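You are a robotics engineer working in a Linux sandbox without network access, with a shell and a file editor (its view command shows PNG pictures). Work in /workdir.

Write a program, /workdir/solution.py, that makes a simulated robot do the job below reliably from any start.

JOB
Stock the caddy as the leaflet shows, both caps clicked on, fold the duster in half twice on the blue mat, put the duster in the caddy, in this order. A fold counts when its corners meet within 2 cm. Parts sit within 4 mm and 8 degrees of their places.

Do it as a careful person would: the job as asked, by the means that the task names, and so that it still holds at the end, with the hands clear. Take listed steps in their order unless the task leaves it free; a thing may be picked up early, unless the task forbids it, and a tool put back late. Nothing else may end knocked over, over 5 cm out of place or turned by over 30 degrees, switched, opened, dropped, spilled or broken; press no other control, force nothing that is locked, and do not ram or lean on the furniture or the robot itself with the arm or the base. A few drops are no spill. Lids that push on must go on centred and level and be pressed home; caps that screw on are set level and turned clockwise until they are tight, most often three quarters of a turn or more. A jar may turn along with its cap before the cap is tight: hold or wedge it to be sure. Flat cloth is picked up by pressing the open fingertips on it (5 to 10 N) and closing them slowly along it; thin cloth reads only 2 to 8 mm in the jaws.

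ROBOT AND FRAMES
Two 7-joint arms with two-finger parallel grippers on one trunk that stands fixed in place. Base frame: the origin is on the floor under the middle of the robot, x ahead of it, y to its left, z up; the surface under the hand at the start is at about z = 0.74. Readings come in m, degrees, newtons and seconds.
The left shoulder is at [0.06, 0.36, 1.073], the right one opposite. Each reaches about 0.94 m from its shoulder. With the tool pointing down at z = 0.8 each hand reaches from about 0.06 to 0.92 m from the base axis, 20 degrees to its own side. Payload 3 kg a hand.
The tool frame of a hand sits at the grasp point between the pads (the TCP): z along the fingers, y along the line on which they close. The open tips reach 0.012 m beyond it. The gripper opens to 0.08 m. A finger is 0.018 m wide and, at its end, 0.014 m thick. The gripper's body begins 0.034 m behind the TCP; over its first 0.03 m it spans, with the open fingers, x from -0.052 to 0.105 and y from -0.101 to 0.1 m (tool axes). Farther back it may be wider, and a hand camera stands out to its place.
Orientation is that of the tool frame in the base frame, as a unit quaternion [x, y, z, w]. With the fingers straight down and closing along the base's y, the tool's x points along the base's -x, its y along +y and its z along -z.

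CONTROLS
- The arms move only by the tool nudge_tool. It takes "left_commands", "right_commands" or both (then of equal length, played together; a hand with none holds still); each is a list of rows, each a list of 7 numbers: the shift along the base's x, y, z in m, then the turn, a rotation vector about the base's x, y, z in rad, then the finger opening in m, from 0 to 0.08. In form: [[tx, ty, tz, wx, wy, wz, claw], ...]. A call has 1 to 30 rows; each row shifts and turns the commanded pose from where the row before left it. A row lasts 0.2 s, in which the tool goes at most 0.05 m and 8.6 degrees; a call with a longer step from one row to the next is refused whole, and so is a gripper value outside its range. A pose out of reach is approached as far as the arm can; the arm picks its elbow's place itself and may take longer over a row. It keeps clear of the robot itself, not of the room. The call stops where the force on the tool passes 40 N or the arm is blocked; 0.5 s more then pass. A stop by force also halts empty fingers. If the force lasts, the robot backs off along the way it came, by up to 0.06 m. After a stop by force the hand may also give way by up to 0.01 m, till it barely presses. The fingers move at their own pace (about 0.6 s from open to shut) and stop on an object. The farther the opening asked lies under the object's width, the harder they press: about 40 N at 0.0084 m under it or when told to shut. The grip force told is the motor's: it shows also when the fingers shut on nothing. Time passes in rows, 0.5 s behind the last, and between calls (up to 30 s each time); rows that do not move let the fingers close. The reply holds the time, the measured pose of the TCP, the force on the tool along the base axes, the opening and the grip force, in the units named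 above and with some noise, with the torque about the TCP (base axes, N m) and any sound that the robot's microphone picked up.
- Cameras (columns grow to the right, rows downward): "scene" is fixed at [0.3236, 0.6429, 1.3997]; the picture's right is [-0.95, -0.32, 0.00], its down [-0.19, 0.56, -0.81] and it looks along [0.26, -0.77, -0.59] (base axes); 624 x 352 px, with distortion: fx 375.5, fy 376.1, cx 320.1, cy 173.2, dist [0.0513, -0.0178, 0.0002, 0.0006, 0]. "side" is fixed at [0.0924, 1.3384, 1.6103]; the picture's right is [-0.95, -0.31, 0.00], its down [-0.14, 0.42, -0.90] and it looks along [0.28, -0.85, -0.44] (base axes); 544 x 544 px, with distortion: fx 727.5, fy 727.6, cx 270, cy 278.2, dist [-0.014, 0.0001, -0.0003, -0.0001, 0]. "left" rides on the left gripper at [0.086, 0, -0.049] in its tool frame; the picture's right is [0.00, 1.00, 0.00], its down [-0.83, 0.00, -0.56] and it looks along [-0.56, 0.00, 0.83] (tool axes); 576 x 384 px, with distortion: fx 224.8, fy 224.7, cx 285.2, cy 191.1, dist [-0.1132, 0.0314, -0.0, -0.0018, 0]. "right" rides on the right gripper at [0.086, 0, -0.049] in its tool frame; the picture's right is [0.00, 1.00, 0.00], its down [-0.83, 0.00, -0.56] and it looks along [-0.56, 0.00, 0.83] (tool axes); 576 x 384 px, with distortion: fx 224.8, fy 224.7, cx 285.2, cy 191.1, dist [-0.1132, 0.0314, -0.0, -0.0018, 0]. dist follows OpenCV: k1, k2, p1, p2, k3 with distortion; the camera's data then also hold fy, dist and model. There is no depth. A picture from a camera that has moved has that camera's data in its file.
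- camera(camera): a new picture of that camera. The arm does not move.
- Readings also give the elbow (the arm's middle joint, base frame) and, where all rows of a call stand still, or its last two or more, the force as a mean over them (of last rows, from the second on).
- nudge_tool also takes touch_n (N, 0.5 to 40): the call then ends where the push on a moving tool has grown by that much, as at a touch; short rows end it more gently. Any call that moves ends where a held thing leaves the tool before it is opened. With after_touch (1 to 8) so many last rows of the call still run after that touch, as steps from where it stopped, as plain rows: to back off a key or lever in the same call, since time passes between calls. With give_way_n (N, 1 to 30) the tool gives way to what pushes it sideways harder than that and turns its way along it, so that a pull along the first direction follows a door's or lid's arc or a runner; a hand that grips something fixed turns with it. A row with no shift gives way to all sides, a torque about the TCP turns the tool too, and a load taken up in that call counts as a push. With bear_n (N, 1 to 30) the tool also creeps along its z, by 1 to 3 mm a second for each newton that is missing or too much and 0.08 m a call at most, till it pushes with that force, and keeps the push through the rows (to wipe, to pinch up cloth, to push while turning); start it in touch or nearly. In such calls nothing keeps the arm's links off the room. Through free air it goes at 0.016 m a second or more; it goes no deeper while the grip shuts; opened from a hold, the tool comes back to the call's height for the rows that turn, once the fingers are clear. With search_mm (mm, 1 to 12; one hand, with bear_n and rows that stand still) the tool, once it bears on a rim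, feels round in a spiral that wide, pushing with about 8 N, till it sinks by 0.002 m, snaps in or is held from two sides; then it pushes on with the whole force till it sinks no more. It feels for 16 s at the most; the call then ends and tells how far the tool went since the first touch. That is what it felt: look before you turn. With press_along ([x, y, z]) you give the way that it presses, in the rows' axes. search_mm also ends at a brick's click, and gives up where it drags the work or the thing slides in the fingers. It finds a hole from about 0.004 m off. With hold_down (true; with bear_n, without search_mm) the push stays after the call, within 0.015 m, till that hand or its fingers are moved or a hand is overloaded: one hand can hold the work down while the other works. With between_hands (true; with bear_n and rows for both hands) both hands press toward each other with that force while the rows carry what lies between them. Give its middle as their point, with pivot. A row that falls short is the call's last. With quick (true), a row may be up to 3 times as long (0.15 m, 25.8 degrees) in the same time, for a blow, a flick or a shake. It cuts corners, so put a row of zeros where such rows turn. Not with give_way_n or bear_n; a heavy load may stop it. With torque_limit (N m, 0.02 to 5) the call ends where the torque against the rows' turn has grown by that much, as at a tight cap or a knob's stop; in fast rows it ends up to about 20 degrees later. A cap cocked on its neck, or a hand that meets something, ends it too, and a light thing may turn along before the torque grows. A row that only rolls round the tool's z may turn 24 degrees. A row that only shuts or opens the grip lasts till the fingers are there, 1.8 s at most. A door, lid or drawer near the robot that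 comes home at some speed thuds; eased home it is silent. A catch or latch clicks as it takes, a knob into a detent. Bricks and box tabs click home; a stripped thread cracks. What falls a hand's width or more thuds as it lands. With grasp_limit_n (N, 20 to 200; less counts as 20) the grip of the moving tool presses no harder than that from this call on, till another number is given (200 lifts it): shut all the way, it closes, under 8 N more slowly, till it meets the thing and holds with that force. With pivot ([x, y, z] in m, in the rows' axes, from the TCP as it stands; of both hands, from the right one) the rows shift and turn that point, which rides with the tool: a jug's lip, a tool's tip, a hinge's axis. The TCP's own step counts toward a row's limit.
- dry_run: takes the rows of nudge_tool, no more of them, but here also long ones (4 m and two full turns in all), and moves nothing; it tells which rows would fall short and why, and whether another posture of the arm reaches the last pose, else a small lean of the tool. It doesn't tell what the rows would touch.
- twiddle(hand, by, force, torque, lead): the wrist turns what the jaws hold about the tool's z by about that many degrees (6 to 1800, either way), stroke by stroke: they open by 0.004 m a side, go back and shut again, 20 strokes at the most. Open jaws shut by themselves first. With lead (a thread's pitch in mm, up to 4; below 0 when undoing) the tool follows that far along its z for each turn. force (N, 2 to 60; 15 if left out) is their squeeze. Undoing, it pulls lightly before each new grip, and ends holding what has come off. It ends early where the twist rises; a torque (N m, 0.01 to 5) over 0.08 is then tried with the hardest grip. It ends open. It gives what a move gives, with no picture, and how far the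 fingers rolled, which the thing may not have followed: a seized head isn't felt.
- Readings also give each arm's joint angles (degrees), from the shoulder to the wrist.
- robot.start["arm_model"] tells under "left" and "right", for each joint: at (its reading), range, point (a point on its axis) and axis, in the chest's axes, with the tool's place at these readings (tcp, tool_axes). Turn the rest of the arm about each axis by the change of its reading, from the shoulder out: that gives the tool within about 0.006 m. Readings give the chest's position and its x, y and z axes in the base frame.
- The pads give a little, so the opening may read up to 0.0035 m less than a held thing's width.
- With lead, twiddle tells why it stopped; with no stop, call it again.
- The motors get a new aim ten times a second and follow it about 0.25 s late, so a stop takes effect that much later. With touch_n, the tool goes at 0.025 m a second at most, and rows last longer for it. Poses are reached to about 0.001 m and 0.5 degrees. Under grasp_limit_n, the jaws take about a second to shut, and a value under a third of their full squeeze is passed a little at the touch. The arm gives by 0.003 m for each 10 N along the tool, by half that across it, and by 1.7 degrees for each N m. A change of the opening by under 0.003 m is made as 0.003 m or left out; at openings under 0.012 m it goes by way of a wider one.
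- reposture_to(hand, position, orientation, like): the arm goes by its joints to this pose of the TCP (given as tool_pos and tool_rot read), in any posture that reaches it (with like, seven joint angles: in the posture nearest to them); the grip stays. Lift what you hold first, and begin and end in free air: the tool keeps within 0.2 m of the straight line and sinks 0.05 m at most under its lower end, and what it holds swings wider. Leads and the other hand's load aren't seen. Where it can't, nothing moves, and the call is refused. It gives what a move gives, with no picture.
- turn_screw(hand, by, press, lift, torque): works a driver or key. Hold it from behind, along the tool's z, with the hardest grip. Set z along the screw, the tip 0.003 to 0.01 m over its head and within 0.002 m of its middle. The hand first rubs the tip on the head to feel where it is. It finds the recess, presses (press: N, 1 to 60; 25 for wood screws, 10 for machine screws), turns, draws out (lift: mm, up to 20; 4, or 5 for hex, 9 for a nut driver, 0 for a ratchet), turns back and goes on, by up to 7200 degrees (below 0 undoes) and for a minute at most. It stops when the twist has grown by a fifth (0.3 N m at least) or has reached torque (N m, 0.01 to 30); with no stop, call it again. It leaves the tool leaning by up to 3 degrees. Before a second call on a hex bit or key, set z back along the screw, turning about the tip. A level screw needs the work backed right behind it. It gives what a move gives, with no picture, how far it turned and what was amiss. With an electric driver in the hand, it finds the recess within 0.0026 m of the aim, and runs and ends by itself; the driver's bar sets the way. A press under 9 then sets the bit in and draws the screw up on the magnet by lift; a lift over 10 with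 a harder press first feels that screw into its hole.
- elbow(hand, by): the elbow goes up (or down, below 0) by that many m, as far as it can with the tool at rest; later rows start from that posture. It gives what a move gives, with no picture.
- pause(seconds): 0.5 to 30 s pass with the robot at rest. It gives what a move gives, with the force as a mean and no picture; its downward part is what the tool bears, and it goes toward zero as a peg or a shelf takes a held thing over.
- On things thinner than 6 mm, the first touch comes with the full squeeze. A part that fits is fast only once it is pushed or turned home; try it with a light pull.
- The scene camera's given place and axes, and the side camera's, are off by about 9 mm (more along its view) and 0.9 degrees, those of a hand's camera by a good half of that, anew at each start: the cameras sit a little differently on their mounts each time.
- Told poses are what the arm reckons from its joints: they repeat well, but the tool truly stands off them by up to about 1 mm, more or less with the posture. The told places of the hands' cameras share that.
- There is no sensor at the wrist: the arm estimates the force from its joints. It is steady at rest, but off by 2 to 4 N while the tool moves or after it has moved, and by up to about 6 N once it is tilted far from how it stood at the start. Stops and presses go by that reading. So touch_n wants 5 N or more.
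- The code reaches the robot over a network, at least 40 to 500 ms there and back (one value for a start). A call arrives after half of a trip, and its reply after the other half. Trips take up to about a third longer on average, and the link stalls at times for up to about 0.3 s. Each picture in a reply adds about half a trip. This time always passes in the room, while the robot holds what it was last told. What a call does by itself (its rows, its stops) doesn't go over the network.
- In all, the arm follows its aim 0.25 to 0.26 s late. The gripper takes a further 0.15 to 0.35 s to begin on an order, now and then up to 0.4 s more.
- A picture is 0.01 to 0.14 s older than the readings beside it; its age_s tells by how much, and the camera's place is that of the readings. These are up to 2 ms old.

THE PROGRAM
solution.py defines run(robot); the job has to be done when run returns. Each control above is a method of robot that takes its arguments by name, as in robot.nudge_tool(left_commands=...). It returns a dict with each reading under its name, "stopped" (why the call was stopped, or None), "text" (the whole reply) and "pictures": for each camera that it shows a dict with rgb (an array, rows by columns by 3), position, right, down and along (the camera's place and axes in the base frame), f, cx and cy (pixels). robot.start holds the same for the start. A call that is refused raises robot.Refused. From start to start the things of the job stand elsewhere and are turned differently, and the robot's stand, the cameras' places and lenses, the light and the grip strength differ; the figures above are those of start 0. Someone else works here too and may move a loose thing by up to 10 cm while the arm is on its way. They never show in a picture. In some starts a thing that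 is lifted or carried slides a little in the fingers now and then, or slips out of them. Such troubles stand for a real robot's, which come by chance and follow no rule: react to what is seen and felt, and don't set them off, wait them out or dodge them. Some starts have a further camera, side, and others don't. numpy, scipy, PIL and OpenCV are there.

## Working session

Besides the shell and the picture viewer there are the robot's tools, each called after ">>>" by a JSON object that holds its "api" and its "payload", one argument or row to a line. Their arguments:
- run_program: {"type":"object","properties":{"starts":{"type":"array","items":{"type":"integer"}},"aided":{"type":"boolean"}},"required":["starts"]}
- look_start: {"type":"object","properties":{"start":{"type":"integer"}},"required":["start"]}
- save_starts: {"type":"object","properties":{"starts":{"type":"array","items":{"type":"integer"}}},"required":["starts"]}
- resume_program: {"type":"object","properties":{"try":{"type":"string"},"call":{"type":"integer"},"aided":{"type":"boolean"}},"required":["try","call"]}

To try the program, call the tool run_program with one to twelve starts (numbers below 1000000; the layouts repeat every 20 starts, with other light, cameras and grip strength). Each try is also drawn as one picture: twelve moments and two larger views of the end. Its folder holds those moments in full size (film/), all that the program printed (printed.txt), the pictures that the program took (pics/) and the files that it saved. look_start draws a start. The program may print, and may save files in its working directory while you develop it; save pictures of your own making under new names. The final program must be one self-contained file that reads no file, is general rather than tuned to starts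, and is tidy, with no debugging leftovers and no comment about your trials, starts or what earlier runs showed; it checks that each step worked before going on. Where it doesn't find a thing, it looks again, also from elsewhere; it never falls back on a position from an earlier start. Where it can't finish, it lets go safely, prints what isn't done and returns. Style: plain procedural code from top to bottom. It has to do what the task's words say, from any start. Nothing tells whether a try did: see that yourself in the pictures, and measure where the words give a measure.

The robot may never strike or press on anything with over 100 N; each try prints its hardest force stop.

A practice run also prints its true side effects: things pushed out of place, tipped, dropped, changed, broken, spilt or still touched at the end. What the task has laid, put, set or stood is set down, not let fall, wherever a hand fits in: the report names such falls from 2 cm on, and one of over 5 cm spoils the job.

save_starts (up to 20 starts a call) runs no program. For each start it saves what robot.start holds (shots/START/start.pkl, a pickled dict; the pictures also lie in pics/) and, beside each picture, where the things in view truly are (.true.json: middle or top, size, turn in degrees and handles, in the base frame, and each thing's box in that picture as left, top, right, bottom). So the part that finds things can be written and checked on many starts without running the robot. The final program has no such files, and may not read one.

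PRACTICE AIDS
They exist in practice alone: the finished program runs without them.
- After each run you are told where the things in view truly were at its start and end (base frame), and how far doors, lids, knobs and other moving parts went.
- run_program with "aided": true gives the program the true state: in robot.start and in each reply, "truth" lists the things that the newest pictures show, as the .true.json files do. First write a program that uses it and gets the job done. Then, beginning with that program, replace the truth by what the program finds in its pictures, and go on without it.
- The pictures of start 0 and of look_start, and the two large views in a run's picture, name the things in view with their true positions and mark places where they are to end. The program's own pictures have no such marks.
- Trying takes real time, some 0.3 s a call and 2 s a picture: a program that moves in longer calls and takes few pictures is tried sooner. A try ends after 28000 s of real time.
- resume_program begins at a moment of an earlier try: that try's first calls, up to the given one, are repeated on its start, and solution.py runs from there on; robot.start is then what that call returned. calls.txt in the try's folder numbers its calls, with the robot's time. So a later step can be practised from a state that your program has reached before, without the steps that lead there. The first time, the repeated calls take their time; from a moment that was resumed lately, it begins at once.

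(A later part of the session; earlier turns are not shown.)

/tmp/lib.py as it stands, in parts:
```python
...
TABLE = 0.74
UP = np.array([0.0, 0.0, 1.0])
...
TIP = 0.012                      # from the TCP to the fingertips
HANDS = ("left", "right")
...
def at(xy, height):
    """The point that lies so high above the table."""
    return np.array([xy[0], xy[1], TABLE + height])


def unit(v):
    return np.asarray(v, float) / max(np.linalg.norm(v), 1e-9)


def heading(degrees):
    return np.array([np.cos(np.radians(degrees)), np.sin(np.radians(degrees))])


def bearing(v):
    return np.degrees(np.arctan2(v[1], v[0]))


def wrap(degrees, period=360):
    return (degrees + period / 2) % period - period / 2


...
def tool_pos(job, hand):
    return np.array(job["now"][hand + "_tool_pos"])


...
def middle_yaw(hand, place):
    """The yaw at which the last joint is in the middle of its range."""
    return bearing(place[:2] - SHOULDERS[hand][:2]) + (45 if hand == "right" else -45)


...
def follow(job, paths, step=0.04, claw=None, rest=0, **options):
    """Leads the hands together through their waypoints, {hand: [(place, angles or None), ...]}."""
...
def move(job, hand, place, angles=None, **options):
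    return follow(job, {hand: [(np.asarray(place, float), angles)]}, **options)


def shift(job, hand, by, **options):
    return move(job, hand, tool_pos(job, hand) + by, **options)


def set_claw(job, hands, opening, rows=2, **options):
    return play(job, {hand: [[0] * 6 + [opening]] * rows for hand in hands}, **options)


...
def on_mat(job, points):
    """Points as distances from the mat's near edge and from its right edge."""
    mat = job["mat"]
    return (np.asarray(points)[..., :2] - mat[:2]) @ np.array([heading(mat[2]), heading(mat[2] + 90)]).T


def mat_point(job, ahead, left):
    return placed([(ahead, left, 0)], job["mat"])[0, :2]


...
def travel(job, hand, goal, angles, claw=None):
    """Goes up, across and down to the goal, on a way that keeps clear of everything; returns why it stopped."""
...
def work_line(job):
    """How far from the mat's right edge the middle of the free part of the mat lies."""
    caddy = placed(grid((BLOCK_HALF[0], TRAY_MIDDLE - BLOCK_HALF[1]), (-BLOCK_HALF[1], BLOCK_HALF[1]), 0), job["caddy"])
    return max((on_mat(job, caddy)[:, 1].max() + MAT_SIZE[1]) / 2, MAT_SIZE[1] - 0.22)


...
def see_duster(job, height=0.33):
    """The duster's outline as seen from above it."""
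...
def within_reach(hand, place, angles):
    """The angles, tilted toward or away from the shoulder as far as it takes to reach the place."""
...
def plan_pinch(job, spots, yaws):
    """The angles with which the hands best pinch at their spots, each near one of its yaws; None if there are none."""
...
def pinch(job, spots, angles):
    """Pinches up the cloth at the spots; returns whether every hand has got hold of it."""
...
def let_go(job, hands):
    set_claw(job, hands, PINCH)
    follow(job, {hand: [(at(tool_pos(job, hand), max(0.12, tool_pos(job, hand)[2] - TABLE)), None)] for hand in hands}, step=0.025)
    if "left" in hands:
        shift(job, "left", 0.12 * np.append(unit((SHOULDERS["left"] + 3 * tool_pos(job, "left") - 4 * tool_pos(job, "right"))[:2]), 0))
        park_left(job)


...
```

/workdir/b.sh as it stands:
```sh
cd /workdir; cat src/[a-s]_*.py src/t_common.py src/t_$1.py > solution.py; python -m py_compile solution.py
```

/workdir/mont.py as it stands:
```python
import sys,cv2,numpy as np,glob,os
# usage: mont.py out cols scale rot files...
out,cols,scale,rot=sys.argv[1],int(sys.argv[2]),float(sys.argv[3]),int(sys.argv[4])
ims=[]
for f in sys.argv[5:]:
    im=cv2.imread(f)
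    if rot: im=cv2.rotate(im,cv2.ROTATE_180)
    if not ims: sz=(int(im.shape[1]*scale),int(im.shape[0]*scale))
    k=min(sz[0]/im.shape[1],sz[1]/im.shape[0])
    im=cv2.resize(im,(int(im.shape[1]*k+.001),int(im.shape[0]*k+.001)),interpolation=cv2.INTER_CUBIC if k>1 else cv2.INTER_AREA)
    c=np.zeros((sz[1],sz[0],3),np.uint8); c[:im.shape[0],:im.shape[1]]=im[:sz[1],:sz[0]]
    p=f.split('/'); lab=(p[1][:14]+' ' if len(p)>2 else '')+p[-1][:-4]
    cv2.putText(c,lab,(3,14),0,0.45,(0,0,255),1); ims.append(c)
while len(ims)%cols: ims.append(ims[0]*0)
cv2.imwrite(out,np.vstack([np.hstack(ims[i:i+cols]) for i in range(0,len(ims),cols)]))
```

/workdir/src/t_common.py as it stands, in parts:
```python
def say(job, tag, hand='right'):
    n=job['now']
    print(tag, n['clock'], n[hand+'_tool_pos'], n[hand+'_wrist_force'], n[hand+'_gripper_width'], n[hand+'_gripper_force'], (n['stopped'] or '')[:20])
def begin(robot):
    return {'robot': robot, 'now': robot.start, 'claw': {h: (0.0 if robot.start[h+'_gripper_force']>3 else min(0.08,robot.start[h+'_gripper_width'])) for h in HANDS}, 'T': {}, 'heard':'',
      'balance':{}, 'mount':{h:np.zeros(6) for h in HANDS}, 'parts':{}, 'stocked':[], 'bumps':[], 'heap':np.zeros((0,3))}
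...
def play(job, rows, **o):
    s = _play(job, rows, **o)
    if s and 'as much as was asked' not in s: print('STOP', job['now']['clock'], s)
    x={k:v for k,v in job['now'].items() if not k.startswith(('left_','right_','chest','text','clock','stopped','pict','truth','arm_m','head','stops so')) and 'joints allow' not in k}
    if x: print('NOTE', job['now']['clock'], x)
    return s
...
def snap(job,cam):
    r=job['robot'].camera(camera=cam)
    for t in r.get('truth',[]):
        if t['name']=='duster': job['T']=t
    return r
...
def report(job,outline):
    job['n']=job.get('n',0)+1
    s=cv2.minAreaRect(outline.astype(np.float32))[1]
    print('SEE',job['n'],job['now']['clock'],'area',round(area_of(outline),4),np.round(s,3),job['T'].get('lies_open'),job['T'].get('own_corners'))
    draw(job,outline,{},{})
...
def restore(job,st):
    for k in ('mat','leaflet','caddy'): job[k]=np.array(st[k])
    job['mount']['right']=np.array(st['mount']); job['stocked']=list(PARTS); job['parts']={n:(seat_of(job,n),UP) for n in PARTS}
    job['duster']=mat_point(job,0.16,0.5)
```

View /workdir/v/a.png

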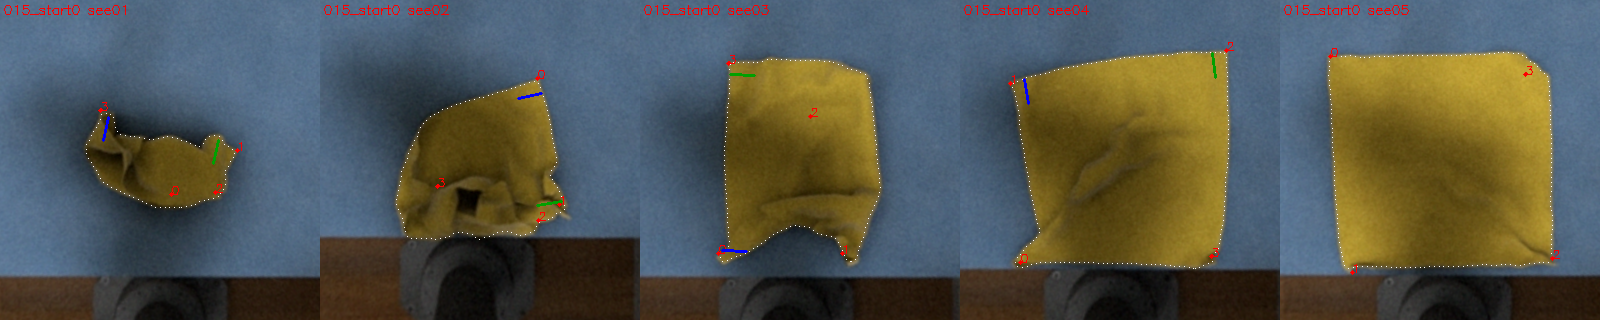

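```bash
cd /workdir && cat > src/t_fold.py <<'EOF'

def corners(job): return np.array(job['T']['own_corners'])[:,:2]
def two(job,a,b,inset=0.02):
    C=corners(job); m=C.mean(0)
    e=[C[i]+inset*unit(m-C[i]) for i in (a,b)]
    e.sort(key=lambda p:-p[1]); way=bearing(e[0]-e[1])
    spots={'left':e[0],'right':e[1]}
    return spots, plan_pinch(job,spots,{'left':way+180,'right':way})[1]
def both(job): snap(job,'left'); snap(job,'right'); print('  C',job['now']['clock'],job['T']['own_corners'],[tool_pos(job,h).round(3).tolist() for h in HANDS])
def run(robot):
    job = begin(robot)
    restore(job,{'mat':[0.40096,-0.51544,0.24],'leaflet':[0.85336,-0.1006,3.24],'caddy':[0.66621,-0.38576,-0.154],'mount':[0.5074,-0.5396,-6.2138,0.3376,0.5252,-0.4082]})
    job['duster']=np.array([0.535,-0.01])
    report(job,see_duster(job)); print(job['T'])
    spots,ang=two(job,1,2)
    pinch(job,spots,ang); both(job)
    line=work_line(job); far=on_mat(job,job['leaflet'])[0]-0.03
    def legs(ahead,h,half): return {hand:(at(mat_point(job,ahead,line+s*half),h),within_reach(hand,at(mat_point(job,ahead,line+s*half),h),np.array([-s*90.,0,0]))) for hand,s in (('left',1),('right',-1))}
    def go(way,**o): return follow(job,{h:[l[h] for l in way] for h in HANDS},**o)
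    half=np.linalg.norm(spots['left']-spots['right'])/2
    go([legs(0.15,0.2,half),legs(0.28,0.3,half)],step=0.03)
    go([legs(0.28,0.3,0.135)],step=0.002,touch_n=6)
    for h in HANDS: say(job,'stretched',h)
    half=np.linalg.norm(tool_pos(job,'left')-tool_pos(job,'right'))/2-0.004; print('half',half); both(job)
    go([legs(far,0.29,half)],step=0.03,rest=4); snap(job,'scene'); print(job['T']['own_corners'])
    go([legs(far,0.265,half),legs(0.26,0.22,half)],step=0.025); snap(job,'scene'); print(job['T']['own_corners'])
    go([legs(0.06,0.025,half)],step=0.025); both(job)
    go([legs(0.06,0.014,half)],step=0.005,touch_n=6)
    play(job, dict.fromkeys(HANDS,[[0]*6+[o] for o in [0,0]+list(np.linspace(0.012,0.04,8))]), bear_n=5); both(job)
    job['claw']=dict.fromkeys(HANDS,0.04)
    follow(job, {hand: [(at(tool_pos(job, hand), 0.06), None)] for hand in HANDS}, step=0.02)
    let_go(job,HANDS)
    report(job,see_duster(job))
    print(' '*2500)
EOF
sh b.sh fold; cat pm.py
```

```text
# usage: pm.py rundir t0 t1 [cols scale]  -> montage of program pictures in that time span
import sys,glob,os,subprocess
d,t0,t1=sys.argv[1],float(sys.argv[2]),float(sys.argv[3])
ts=[float(l.split()[1]) for l in open(d+'/calls.txt') if l.split()[-1]=='camera']
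fs=sorted(f for f in glob.glob(d+'/pics/*.png') if not os.path.basename(f).startswith('000'))
ts=ts[len(ts)-len(fs):]
sel=[(t,f) for t,f in zip(ts,fs) if t0<=t<=t1]
print([(t,os.path.basename(f)[:5]) for t,f in sel])
subprocess.run(['python','mont.py','v/a.png',*(sys.argv[4:6] or ['2','1']),'1']+[f for t,f in sel])
```

>>> {"api": "resume_program", "payload": {
  "try": "015_start0",
  "call": 172,
  "aided": true
}}

```text
start 0: the program ran to its end; ended at 439 s after 32 calls; force stops 0; side effects: none; picture: runs/016_start0/film.png
truly, at the start (base frame, m): screen spray middle [0.549, -0.174, 0.788], turned -157.0 degrees; swab tube middle [0.684, -0.127, 0.775], turned -128.0 degrees; dusting brush middle [0.543, -0.12, 0.777], turned 13.0 degrees; key cleaner middle [0.614, -0.233, 0.78], turned -129.0 degrees; spray cap middle [0.63, -0.159, 0.753], turned -90.0 degrees; tube cap middle [0.448, -0.2, 0.748], turned 142.0 degrees; duster middle [0.535, -0.015, 0.761], its own corners [[0.499, -0.024, 0.741], [0.554, -0.106, 0.741], [0.501, -0.079, 0.779], [0.604, 0.065, 0.741]], 18% lying open; blue mat top [0.747, -0.157, 0.74], turned -90.0 degrees; caddy top [0.542, -0.386, 0.744], turned -90.0 degrees; caddy middle [0.574, -0.386, 0.752], turned -90.0 degrees; keyboard middle [0.29, -0.708, 1.044], turned -180.0 degrees
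truly, at the end (base frame, m): screen spray middle [0.666, -0.321, 0.792], turned -160.0 degrees; swab tube middle [0.667, -0.372, 0.779], turned -135.0 degrees; dusting brush middle [0.666, -0.417, 0.781], turned 11.0 degrees; key cleaner middle [0.667, -0.457, 0.784], turned -136.0 degrees; spray cap middle [0.666, -0.321, 0.831], turned -105.0 degrees; tube cap middle [0.667, -0.372, 0.815], turned 141.0 degrees; duster middle [0.567, -0.018, 0.742], its own corners [[0.709, 0.112, 0.751], [0.436, 0.11, 0.741], [0.426, -0.145, 0.75], [0.675, -0.137, 0.741]], 95% lying open; blue mat top [0.747, -0.157, 0.74], turned -90.0 degrees; caddy top [0.542, -0.386, 0.744], turned -90.0 degrees; postal box right lid wing middle [0.49, 0.394, 0.741], turned to 0.0 degrees (shut 90.0, open 0.0); postal box right back ear middle [0.48, 0.5, 0.741], turned to 0.0 degrees (shut 90.0, open 0.0); postal box lid middle [0.602, 0.397, 0.741], turned to 0.0 degrees (shut 90.0, open 0.0); postal box back wall middle [0.602, 0.499, 0.741], turned to -0.0 degrees (shut 90.0, open 0.0); postal box lid flap middle [0.602, 0.3, 0.741], turned to 0.0 degrees (shut 90.0, open 0.0); postal box right side middle [0.48, 0.607, 0.741], turned to 0.0 degrees (shut 90.0, open 0.0); postal box middle [0.602, 0.607, 0.741], turned -180.0 degrees
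truly, parts that move: postal box right lid wing turns from 90 (shut) to 0 (open) degrees: 0 at the start, 0 to 0 on the way, 0 at the end; postal box lid flap turns from 90 (shut) to 0 (open) degrees: 0 at the start, 0 to 0 on the way, 0 at the end; postal box right back ear turns from 90 (shut) to 0 (open) degrees: 0 at the start, 0 to 0 on the way, 0 at the end; postal box lid turns from 90 (shut) to 0 (open) degrees: 0 at the start, 0 to 0 on the way, 0 at the end; postal box back wall turns from 90 (shut) to 0 (open) degrees: -0 at the start, -0 to -0 on the way, -0 at the end; postal box right side turns from 90 (shut) to 0 (open) degrees: 0 at the start, 0 to 0 on the way, 0 at the end; postal box left lid wing turns from 90 (shut) to 0 (open) degrees: 0 at the start, 0 to 0 on the way, 0 at the end
```

```bash
cd /workdir && cut -c1-500 runs/016_start0/printed.txt | grep -v '^ *$'; ls runs/016_start0/pics/*.png | xargs -n1 basename | tr '\n' ' '; cat > cm.py <<'EOF'
# cm.py rundir [first last] : crops of hand pics (around the fingertips) + scene crops + see pics -> v/a.png
import sys,glob,cv2,numpy as np,os
d=sys.argv[1]; ims=[]
fs=sorted(f for f in glob.glob(d+'/pics/*.png') if not os.path.basename(f).startswith('000'))
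pick=[int(a) for a in sys.argv[2:]]
for f in fs:
    if pick and int(os.path.basename(f)[:3]) not in pick: continue
    im=cv2.imread(f)
    if 'scene' in f: im=im[:,100:540]
    elif 'side' not in f: im=cv2.rotate(im,cv2.ROTATE_180)[110:384,120:460]
    im=cv2.resize(np.clip(im*1.35,0,255).astype(np.uint8),(400,320),interpolation=cv2.INTER_CUBIC); cv2.putText(im,os.path.basename(f)[:9],(2,12),0,.45,(0,0,255)); ims.append(im)
for f in sorted(glob.glob(d+'/see*.png'))[1:]: ims.append(np.pad(cv2.imread(f),((0,0),(40,40),(0,0))))
while len(ims)%4: ims.append(ims[0]*0)
cv2.imwrite('v/a.png',np.vstack([np.hstack(ims[i:i+4]) for i in range(0,len(ims),4)]))
EOF
python cm.py runs/016_start0 2 3 4 5 6 7 8 9 10 11
```

```text
SEE 1 383.9 area 0.0706 [0.266 0.276] 0.94 [[0.67, 0.129, 0.751], [0.401, 0.102, 0.745], [0.418, -0.148, 0.764], [0.648, -0.115, 0.741]]
{'name': 'duster', 'centre': [0.539, -0.011, 0.743], 'corners': [[0.649, -0.142, 0.741], [0.67, 0.129, 0.751], [0.408, 0.113, 0.741], [0.416, -0.147, 0.751]], 'top_z': 0.765, 'own_corners': [[0.67, 0.129, 0.751], [0.401, 0.102, 0.745], [0.418, -0.148, 0.764], [0.648, -0.115, 0.741]], 'lies_open': 0.94}
 pinched left 403.6 [0.4163, 0.0887, 0.754] [-0.7, -0.1, 11.0] 0.002 40.2 
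 pinched right 403.6 [0.431, -0.1319, 0.7527] [1.0, -0.5, 3.4] 0.002 40.1 
 lifted left 405.2 [0.416, 0.0898, 0.8177] [-0.4, -2.2, 1.1] 0.0018 40.2 
 lifted right 405.2 [0.4299, -0.1336, 0.8166] [0.8, -1.0, -1.5] 0.002 39.9 
  C 405.2 [[0.647, 0.121, 0.75], [0.404, 0.102, 0.812], [0.43, -0.149, 0.827], [0.621, -0.12, 0.741]] [[0.416, 0.09, 0.818], [0.43, -0.134, 0.817]]
stretched 410.6 [0.6786, 0.0986, 1.0409] [-1.3, -3.5, -0.4] 0.0018 39.8 stopped in row 6 (ri
stretched 410.6 [0.6799, -0.132, 1.0401] [0.1, 1.8, -1.2] 0.002 39.9 stopped in row 6 (ri
half 0.11130252599141095
  C 410.6 [[0.693, 0.095, 0.768], [0.669, 0.117, 1.035], [0.68, -0.149, 1.05], [0.669, -0.146, 0.815]] [[0.679, 0.099, 1.041], [0.68, -0.132, 1.04]]
[[0.848, 0.086, 0.756], [0.812, 0.109, 1.02], [0.821, -0.147, 1.04], [0.845, -0.153, 0.813]]
[[0.763, 0.097, 0.75], [0.652, 0.113, 0.954], [0.659, -0.144, 0.97], [0.718, -0.142, 0.741]]
  C 419.5 [[0.709, 0.112, 0.75], [0.446, 0.108, 0.761], [0.46, -0.145, 0.776], [0.678, -0.137, 0.741]] [[0.459, 0.094, 0.765], [0.461, -0.13, 0.765]]
  C 424.1 [[0.709, 0.112, 0.751], [0.436, 0.11, 0.741], [0.436, -0.144, 0.767], [0.675, -0.137, 0.741]] [[0.458, 0.093, 0.756], [0.461, -0.129, 0.752]]
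SEE 2 438.6 area 0.0716 [0.277 0.272] 0.95 [[0.709, 0.112, 0.751], [0.436, 0.11, 0.741], [0.426, -0.145, 0.75], [0.675, -0.137, 0.741]]
211_right.png 213_right.png 221_left.png 222_right.png 225_left.png 226_right.png 229_scene.png 231_scene.png 233_left.png 234_right.png 237_left.png 238_right.png 246_right.png 
```

View /workdir/v/a.png

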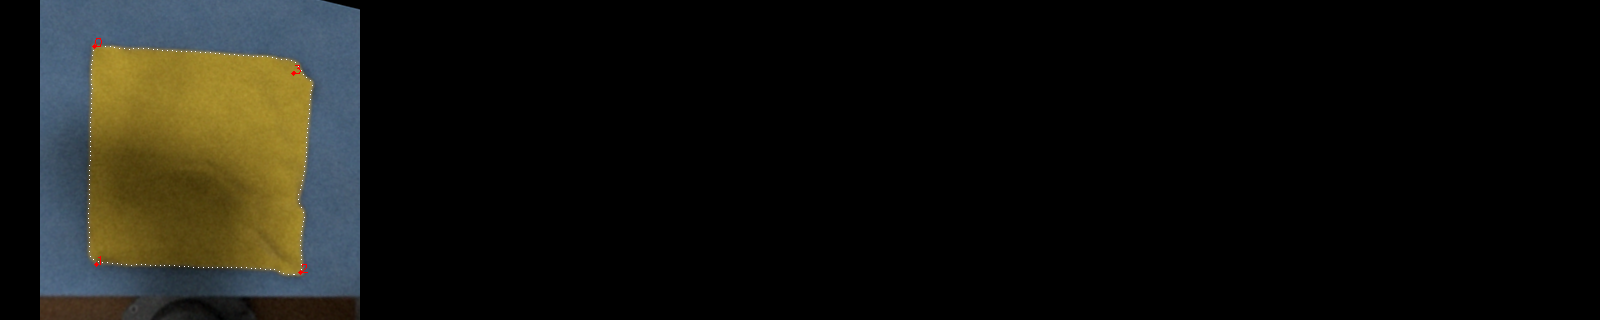

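```bash
cd /workdir && sed -i 's/for f in fs:/for i,f in enumerate(fs):/; s/int(os.path.basename(f)\[:3\]) not in pick/i not in pick/' cm.py && python cm.py runs/016_start0 2 3 4 5 6 7 8 9 10 11
```

```text
(no output)
```

View /workdir/v/a.png

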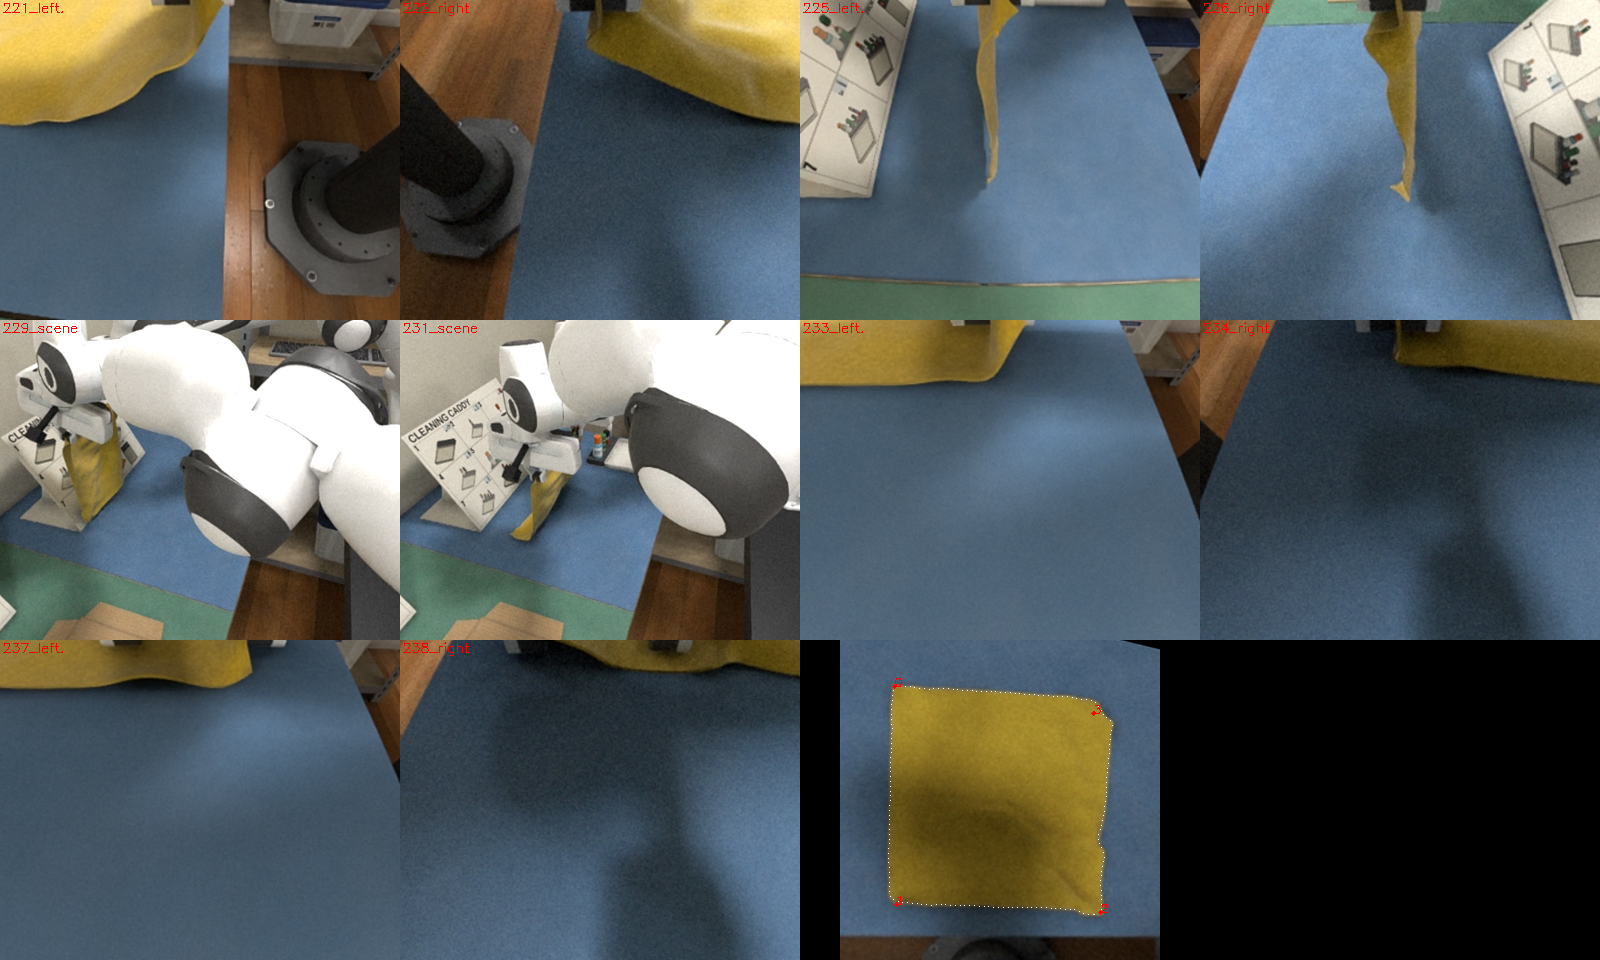

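```bash
cd /workdir && sed -i 's/\[110:384,120:460\]/[0:240,140:440]/' cm.py && python - <<'EOF'
s=open('/workdir/src/t_common.py').read()
s+='''
ST0={'mat':[0.40096,-0.51544,0.24],'leaflet':[0.85336,-0.1006,3.24],'caddy':[0.66621,-0.38576,-0.154],'mount':[0.5074,-0.5396,-6.2138,0.3376,0.5252,-0.4082]}
def corners(job): return np.array(job['T']['own_corners'])[:,:2]
def cs(job): return ' '.join('(%d %d %d)'%tuple(np.round((np.array(c)-(0,0,TABLE))*1000)) for c in job['T'].get('own_corners',[]))
def shot(job,*hands):
    for h in hands: snap(job,h); job['k']=job.get('k',0)+1
    print('  C',job['now']['clock'],cs(job),[((tool_pos(job,h)-(0,0,TABLE))*1000).round().astype(int).tolist() for h in hands if h in HANDS])
'''
s=s.replace("job['T'].get('lies_open'),job['T'].get('own_corners'))","job['T'].get('lies_open'),job['T'].get('top_z'),cs(job))")
open('/workdir/src/t_common.py','w').write(s)
EOF
cat > src/t_fold.py <<'EOF'

def iron(job,corner,out,force=5):
    spot=corner-0.06*out
    mid=middle_yaw('right',at(spot,0)); yaw=mid+wrap(bearing(out)+90-mid,180)
    travel(job,'right',at(spot,0.04),(yaw,0),0.0)
    move(job,'right',at(spot,TIP),step=0.005,touch_n=6)
    rows=[[0]*7]*3+[[*out*0.004,0,0,0,0,o] for o in np.linspace(0.008,0.08,10)]+[[0]*6+[0.08]]
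    play(job,{'right':rows},bear_n=force); say(job,'ironed')
    shift(job,'right',0.04*UP); shot(job,'right')
def unroll(job,corner,out):
    spot=corner-0.025*out
    mid=middle_yaw('right',at(spot,0)); yaw=mid+wrap(bearing(out)+90-mid,180)
    travel(job,'right',at(spot,0.04),(yaw,0),0.0)
    move(job,'right',at(spot,TIP),step=0.005,touch_n=6)
    play(job,{'right':[[0]*7]*3+[[*-out*0.004,0,0,0,0,0]]*10},bear_n=5); shot(job,'right')
    play(job,{'right':[[*out*0.004,0,0,0,0,0]]*10},bear_n=5)
    shift(job,'right',0.04*UP); shot(job,'right')
def run(robot):
    job = begin(robot); restore(job,ST0)
    job['duster']=np.array([0.567,-0.018])
    o=see_duster(job); report(job,o)
    box=cv2.boxPoints(cv2.minAreaRect(o.astype(np.float32))); m=box.mean(0); C=corners(job)
    N=[min(box,key=lambda b:np.linalg.norm(b-c)) for c in C]
    for i in (0,2): iron(job,N[i],unit(N[i]-m))
    unroll(job,N[3],unit(N[3]-m))
    report(job,see_duster(job))
    along=unit(N[0]-N[3]); inward=unit(N[1]-N[0])
    spots={'left':N[0]-0.06*along+0.014*inward,'right':N[3]+0.06*along+0.014*inward}
    pinch(job,spots,plan_pinch(job,spots,{'left':-90,'right':90})[1]); shot(job,'left')
    line=work_line(job); far=on_mat(job,job['leaflet'])[0]-0.04
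    def legs(ahead,h,half): return {hand:(at(mat_point(job,ahead,line+s*half),h),within_reach(hand,at(mat_point(job,ahead,line+s*half),h),np.array([-s*90.,0,0]))) for hand,s in (('left',1),('right',-1))}
    def go(way,**o): return follow(job,{h:[l[h] for l in way] for h in HANDS},**o)
    half=np.linalg.norm(spots['left']-spots['right'])/2
    go([legs(0.28,0.3,half),legs(far,0.3,half)],step=0.03,rest=4); shot(job,'scene')
    go([legs(far,0.265,half),legs(0.26,0.22,half),legs(0.06,0.025,half)],step=0.025); shot(job,'right')
    go([legs(0.06,0.014,half)],step=0.005,touch_n=6)
    let_go(job,HANDS)
    o=see_duster(job); report(job,o)
    box=cv2.boxPoints(cv2.minAreaRect(o.astype(np.float32))); m=box.mean(0); C=corners(job)
    N=[min(box,key=lambda b:np.linalg.norm(b-c)) for c in C]
    for i in (3,): iron(job,N[i],unit(N[i]-m))
    report(job,see_duster(job))
    print(' '*2500)
EOF
sh b.sh fold; tail -1 runs/016_start0/calls.txt
```

```text
204 438.7 s camera
```

>>> {"api": "resume_program", "payload": {
  "try": "016_start0",
  "call": 204,
  "aided": true
}}

```text
start 0: the program ran to its end; ended at 549 s after 46 calls; force stops 1, the hardest at 40 N; side effects: none; picture: runs/017_start0/film.png
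truly, at the start (base frame, m): screen spray middle [0.549, -0.174, 0.788], turned -157.0 degrees; swab tube middle [0.684, -0.127, 0.775], turned -128.0 degrees; dusting brush middle [0.543, -0.12, 0.777], turned 13.0 degrees; key cleaner middle [0.614, -0.233, 0.78], turned -129.0 degrees; spray cap middle [0.63, -0.159, 0.753], turned -90.0 degrees; tube cap middle [0.448, -0.2, 0.748], turned 142.0 degrees; duster middle [0.535, -0.015, 0.761], its own corners [[0.499, -0.024, 0.741], [0.554, -0.106, 0.741], [0.501, -0.079, 0.779], [0.604, 0.065, 0.741]], 18% lying open; blue mat top [0.747, -0.157, 0.74], turned -90.0 degrees; caddy top [0.542, -0.386, 0.744], turned -90.0 degrees; caddy middle [0.574, -0.386, 0.752], turned -90.0 degrees; keyboard middle [0.29, -0.708, 1.044], turned -180.0 degrees
truly, at the end (base frame, m): screen spray middle [0.666, -0.321, 0.792], turned -160.0 degrees; swab tube middle [0.667, -0.372, 0.779], turned -135.0 degrees; dusting brush middle [0.666, -0.417, 0.781], turned 11.0 degrees; key cleaner middle [0.667, -0.457, 0.784], turned -136.0 degrees; spray cap middle [0.666, -0.321, 0.831], turned -105.0 degrees; tube cap middle [0.667, -0.372, 0.815], turned 141.0 degrees; duster middle [0.557, -0.111, 0.742], its own corners [[0.7, 0.018, 0.748], [0.425, 0.025, 0.741], [0.417, -0.242, 0.745], [0.674, -0.232, 0.741]], 98% lying open; blue mat top [0.747, -0.157, 0.74], turned -90.0 degrees; caddy top [0.542, -0.386, 0.744], turned -90.0 degrees; postal box right lid wing middle [0.49, 0.394, 0.741], turned to 0.0 degrees (shut 90.0, open 0.0); postal box right back ear middle [0.48, 0.5, 0.741], turned to 0.0 degrees (shut 90.0, open 0.0); postal box lid middle [0.602, 0.397, 0.741], turned to 0.0 degrees (shut 90.0, open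 0.0); postal box back wall middle [0.602, 0.499, 0.741], turned to -0.0 degrees (shut 90.0, open 0.0); postal box lid flap middle [0.602, 0.3, 0.741], turned to 0.0 degrees (shut 90.0, open 0.0); postal box right side middle [0.48, 0.607, 0.741], turned to 0.0 degrees (shut 90.0, open 0.0); postal box middle [0.602, 0.607, 0.741], turned -180.0 degrees
truly, parts that move: postal box right lid wing turns from 90 (shut) to 0 (open) degrees: 0 at the start, 0 to 0 on the way, 0 at the end; postal box right back ear turns from 90 (shut) to 0 (open) degrees: 0 at the start, 0 to 0 on the way, 0 at the end; postal box lid turns from 90 (shut) to 0 (open) degrees: 0 at the start, 0 to 0 on the way, 0 at the end; postal box back wall turns from 90 (shut) to 0 (open) degrees: -0 at the start, -0 to -0 on the way, -0 at the end; postal box lid flap turns from 90 (shut) to 0 (open) degrees: 0 at the start, 0 to 0 on the way, 0 at the end; postal box right side turns from 90 (shut) to 0 (open) degrees: 0 at the start, 0 to 0 on the way, 0 at the end; postal box left lid wing turns from 90 (shut) to 0 (open) degrees: 0 at the start, 0 to 0 on the way, 0 at the end; postal box left back ear turns from 90 (shut) to 0 (open) degrees: 0 at the start, 0 to 0 on the way, 0 at the end
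```

```bash
cd /workdir && d=$(ls -d runs/* | tail -1); cut -c1-300 $d/printed.txt | grep -v '^ *$'; python cm.py $d 1 2 3 4 6 7 8 10
```

```text
SEE 1 440.2 area 0.0718 [0.277 0.272] 0.95 0.753 (709 112 11) (436 110 1) (426 -145 10) (675 -137 1)
ironed 452.2 [0.6949, 0.1013, 0.7515] [-3.3, -3.3, 6.9] 0.08 0.5 
  C 453.4 (713 116 8) (438 113 1) (426 -144 10) (676 -136 1) [[695, 101, 48]]
ironed 462.9 [0.4372, -0.1322, 0.7522] [2.0, -0.3, 2.6] 0.0798 0.1 
  C 463.9 (659 68 9) (387 68 -1) (371 -195 -5) (625 -176 1) [[436, -133, 50]]
  C 473.6 (659 68 9) (387 68 -1) (371 -195 -4) (625 -175 1) [[654, -116, 11]]
STOP 475.2 stopped in row 4 (right hand): the force on the tool passed its limit at 40 N (the readings are from after the stop); the commanded pose is now the measured one
  C 476.2 (659 68 9) (387 68 -1) (371 -195 -4) (624 -176 1) [[656, -117, 51]]
SEE 2 482.5 area 0.074 [0.281 0.278] 0.97 0.752 (659 68 9) (387 68 -1) (371 -195 -4) (624 -176 1)
 pinched left 501.9 [0.6912, 0.0551, 0.7526] [-2.5, -0.5, 7.0] 0.0 30.8 
 pinched right 501.9 [0.6829, -0.1003, 0.7527] [-2.0, 0.5, 6.7] 0.0 16.2 
 lifted left 503.3 [0.6937, 0.0559, 0.8185] [-0.9, -1.9, -1.0] 0.0 31.2 
 lifted right 503.3 [0.6832, -0.1014, 0.8168] [-0.4, 1.8, -2.0] 0.0 16.4 
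  C 503.3 (659 68 9) (387 68 -1) (371 -195 -4) (624 -176 1) [[694, 56, 79]]
  C 507.9 (659 68 9) (387 68 -1) (371 -195 -4) (624 -176 1) []
  C 512.9 (659 68 9) (387 68 -1) (371 -195 -4) (624 -176 1) [[459, -98, 26]]
SEE 3 527.0 area 0.0738 [0.283 0.277] 0.97 0.752 (659 68 9) (387 68 -1) (371 -195 -4) (624 -176 1)
ironed 541.0 [0.63, -0.1995, 0.7528] [0.4, 0.8, 7.3] 0.0796 0.1 
  C 542.1 (700 18 8) (425 25 1) (417 -242 5) (674 -232 1) [[629, -200, 50]]
SEE 4 548.7 area 0.0745 [0.278 0.28 ] 0.98 0.752 (700 18 8) (425 25 1) (417 -242 5) (674 -232 1)
```

View /workdir/v/a.png

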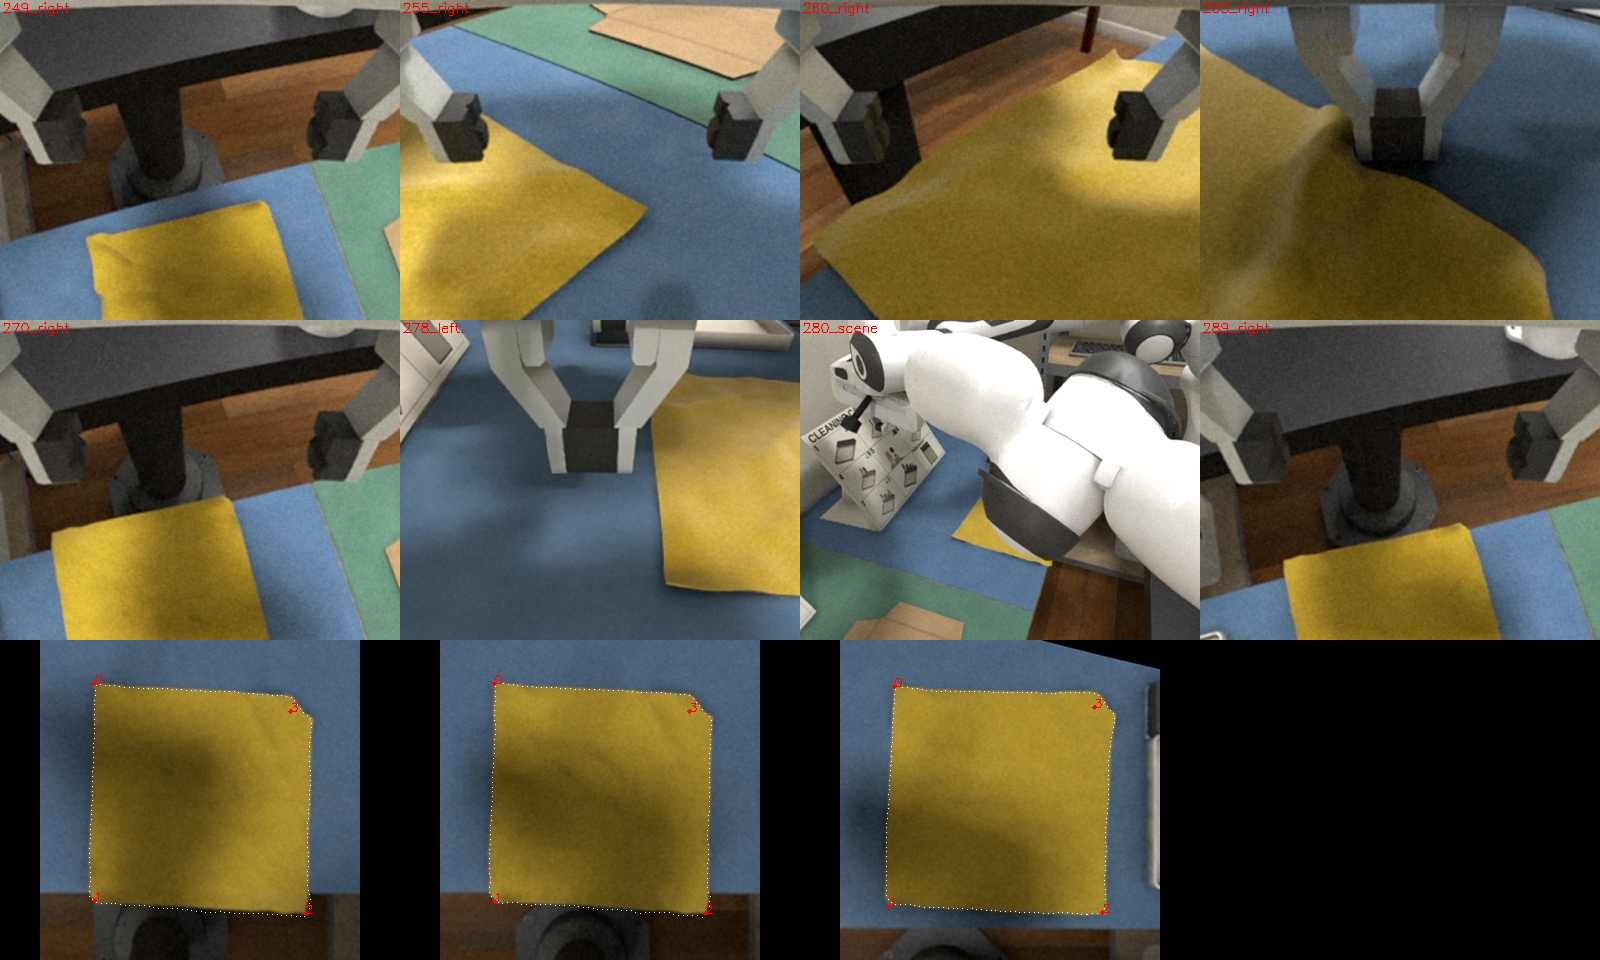

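```bash
cd /workdir && cat >> src/t_common.py <<'EOF'
def nominal(job):
    o=see_duster(job); report(job,o)
    box=cv2.boxPoints(cv2.minAreaRect(o.astype(np.float32))).astype(float); C=corners(job)
    return [min(box,key=lambda b:np.linalg.norm(b-c)) for c in C], box.mean(0)
def iron(job,corner,out,force=5,tilt=1.5):
    spot=corner-0.07*out
    mid=middle_yaw('right',at(spot,0)); yaw=mid+wrap(bearing(out)+90-mid,180)
    roll=tilt*np.sign(heading(yaw+90)@out)
    travel(job,'right',at(spot,0.04),(yaw,0,roll),0.0)
    move(job,'right',at(spot,TIP),step=0.005,touch_n=6)
    rows=[[0]*7]*3+[[*out*0.004,0,0,0,0,o] for o in np.linspace(0.008,0.08,10)]+[[0]*6+[0.08]]
    play(job,{'right':rows[:8]},bear_n=force); shot(job,'right')
    play(job,{'right':rows[8:]},bear_n=force); shot(job,'right')
    shift(job,'right',0.04*UP)
def legs(job,ahead,h,half,roll=0):
    line=work_line(job)
    return {hand:(at(mat_point(job,ahead,line+s*half),h),within_reach(hand,at(mat_point(job,ahead,line+s*half),h),np.array([-s*90.,0,s*roll]))) for hand,s in (('left',1),('right',-1))}
def go(job,way,half,**o): 
    way=[legs(job,w[0],w[1],half,*w[2:]) for w in way]
    return follow(job,{h:[l[h] for l in way] for h in HANDS},**o)
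EOF
cat > src/t_fold.py <<'EOF'

def run(robot):
    job = begin(robot); restore(job,ST0)
    job['duster']=np.array([0.557,-0.111])
    N,m=nominal(job)
    along=unit(N[0]-N[3]); inward=unit(N[1]-N[0])
    spots={'left':N[0]-0.06*along+0.02*inward,'right':N[3]+0.06*along+0.02*inward}
    pinch(job,spots,plan_pinch(job,spots,{'left':-90,'right':90})[1]); shot(job,'left')
    far=on_mat(job,job['leaflet'])[0]-0.04
    half=np.linalg.norm(spots['left']-spots['right'])/2
    go(job,[(0.28,0.3),(far,0.3)],half,step=0.03,rest=4); shot(job,'scene')
    go(job,[(far,0.265),(0.26,0.22),(0.06,0.025)],half,step=0.025); shot(job,'left')
    go(job,[(0.06,0.016)],half,step=0.005,touch_n=6)
    set_claw(job,HANDS,0.03); go(job,[(0.06,0.05)],half); shot(job,'left')
    let_go(job,HANDS)
    N,m=nominal(job)
    iron(job,N[3],unit(N[3]-m))
    N,m=nominal(job)
    print(' '*2500)
EOF
sh b.sh fold; tail -1 runs/017_start0/calls.txt; sed -i "s/^pick=/nc=sum(l.split()[-1]=='camera' for l in open(d+'\/calls.txt')); pick=/" cm.py; cat > l.sh <<'EOF'
cd /workdir; d=$(ls -d runs/* | tail -1); cut -c1-300 $d/printed.txt | grep -v '^ *$'; tail -1 $d/calls.txt; python cm.py $d "$@"
EOF
```

```text
250 548.8 s camera
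```

>>> {"api": "resume_program", "payload": {
  "try": "017_start0",
  "call": 250,
  "aided": true
}}

```text
start 0: the program ran to its end; ended at 627 s after 34 calls; force stops 1, the hardest at 40 N; side effects: none; picture: runs/018_start0/film.png
truly, at the start (base frame, m): screen spray middle [0.549, -0.174, 0.788], turned -157.0 degrees; swab tube middle [0.684, -0.127, 0.775], turned -128.0 degrees; dusting brush middle [0.543, -0.12, 0.777], turned 13.0 degrees; key cleaner middle [0.614, -0.233, 0.78], turned -129.0 degrees; spray cap middle [0.63, -0.159, 0.753], turned -90.0 degrees; tube cap middle [0.448, -0.2, 0.748], turned 142.0 degrees; duster middle [0.535, -0.015, 0.761], its own corners [[0.499, -0.024, 0.741], [0.554, -0.106, 0.741], [0.501, -0.079, 0.779], [0.604, 0.065, 0.741]], 18% lying open; blue mat top [0.747, -0.157, 0.74], turned -90.0 degrees; caddy top [0.542, -0.386, 0.744], turned -90.0 degrees; caddy middle [0.574, -0.386, 0.752], turned -90.0 degrees; keyboard middle [0.29, -0.708, 1.044], turned -180.0 degrees
truly, at the end (base frame, m): screen spray middle [0.666, -0.321, 0.792], turned -160.0 degrees; swab tube middle [0.667, -0.372, 0.779], turned -135.0 degrees; dusting brush middle [0.666, -0.417, 0.781], turned 11.0 degrees; key cleaner middle [0.667, -0.457, 0.784], turned -136.0 degrees; spray cap middle [0.666, -0.321, 0.831], turned -105.0 degrees; tube cap middle [0.667, -0.372, 0.815], turned 141.0 degrees; duster middle [0.605, 0.059, 0.746], its own corners [[0.433, 0.115, 0.754], [0.698, 0.129, 0.752], [0.712, 0.042, 0.742], [0.631, 0.047, 0.746]], 45% lying open; blue mat top [0.747, -0.157, 0.74], turned -90.0 degrees; caddy top [0.542, -0.386, 0.744], turned -90.0 degrees; postal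 box right lid wing middle [0.49, 0.394, 0.741], turned to 0.0 degrees (shut 90.0, open 0.0); postal box right back ear middle [0.48, 0.5, 0.741], turned to 0.0 degrees (shut 90.0, open 0.0); postal box lid middle [0.602, 0.397, 0.741], turned to 0.0 degrees (shut 90.0, open 0.0); postal box back wall middle [0.602, 0.499, 0.741], turned to -0.0 degrees (shut 90.0, open 0.0); postal box lid flap middle [0.602, 0.3, 0.741], turned to 0.0 degrees (shut 90.0, open 0.0); postal box right side middle [0.48, 0.607, 0.741], turned to 0.0 degrees (shut 90.0, open 0.0); postal box middle [0.602, 0.607, 0.741], turned -180.0 degrees
truly, parts that move: postal box right lid wing turns from 90 (shut) to 0 (open) degrees: 0 at the start, 0 to 0 on the way, 0 at the end; postal box right back ear turns from 90 (shut) to 0 (open) degrees: 0 at the start, 0 to 0 on the way, 0 at the end; postal box lid turns from 90 (shut) to 0 (open) degrees: 0 at the start, 0 to 0 on the way, 0 at the end; postal box back wall turns from 90 (shut) to 0 (open) degrees: -0 at the start, -0 to -0 on the way, -0 at the end; postal box lid flap turns from 90 (shut) to 0 (open) degrees: 0 at the start, 0 to 0 on the way, 0 at the end; postal box right side turns from 90 (shut) to 0 (open) degrees: 0 at the start, 0 to 0 on the way, 0 at the end; postal box left lid wing turns from 90 (shut) to 0 (open) degrees: 0 at the start, 0 to 0 on the way, 0 at the end; postal box left back ear turns from 90 (shut) to 0 (open) degrees: 0 at the start, 0 to 0 on the way, 0 at the end
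```

```bash
sh /workdir/l.sh 2 3 4 5 7 8
```

```text
SEE 1 550.6 area 0.0745 [0.277 0.28 ] 0.98 0.752 (700 18 8) (425 25 1) (417 -242 5) (674 -232 1)
 pinched left 574.9 [0.6822, -0.0411, 0.7556] [-1.5, 0.1, 6.4] 0.0021 40.3 
 pinched right 574.9 [0.6743, -0.1972, 0.7527] [0.1, 0.4, 7.5] 0.0 25.6 
 lifted left 576.3 [0.6811, -0.0402, 0.8161] [0.3, -1.2, 1.1] 0.0021 40.2 
 lifted right 576.3 [0.6728, -0.1975, 0.8155] [-0.3, -0.2, -2.0] 0.0 24.8 
  C 576.3 (708 8 60) (453 27 1) (434 -238 5) (685 -225 1) [[681, -40, 76]]
  C 581.2 (841 110 297) (787 124 41) (717 21 1) (843 58 116) []
  C 586.2 (493 100 24) (697 127 11) (711 42 1) (627 44 7) [[458, 60, 25]]
  C 590.3 (432 115 17) (697 127 11) (712 42 1) (628 44 6) [[458, 61, 50]]
SEE 2 604.8 area 0.033 [0.308 0.157] 0.45 0.763 (432 115 17) (697 127 11) (712 42 1) (628 44 6)
  C 617.7 (433 115 15) (698 129 11) (712 42 2) (631 48 6) [[699, 2, 14]]
  C 619.7 (433 115 14) (698 129 11) (712 42 2) (631 48 6) [[717, -6, 14]]
SEE 3 626.8 area 0.0332 [0.306 0.16 ] 0.45 0.763 (433 115 14) (698 129 12) (712 42 2) (631 47 6)
284 626.9 s camera
```

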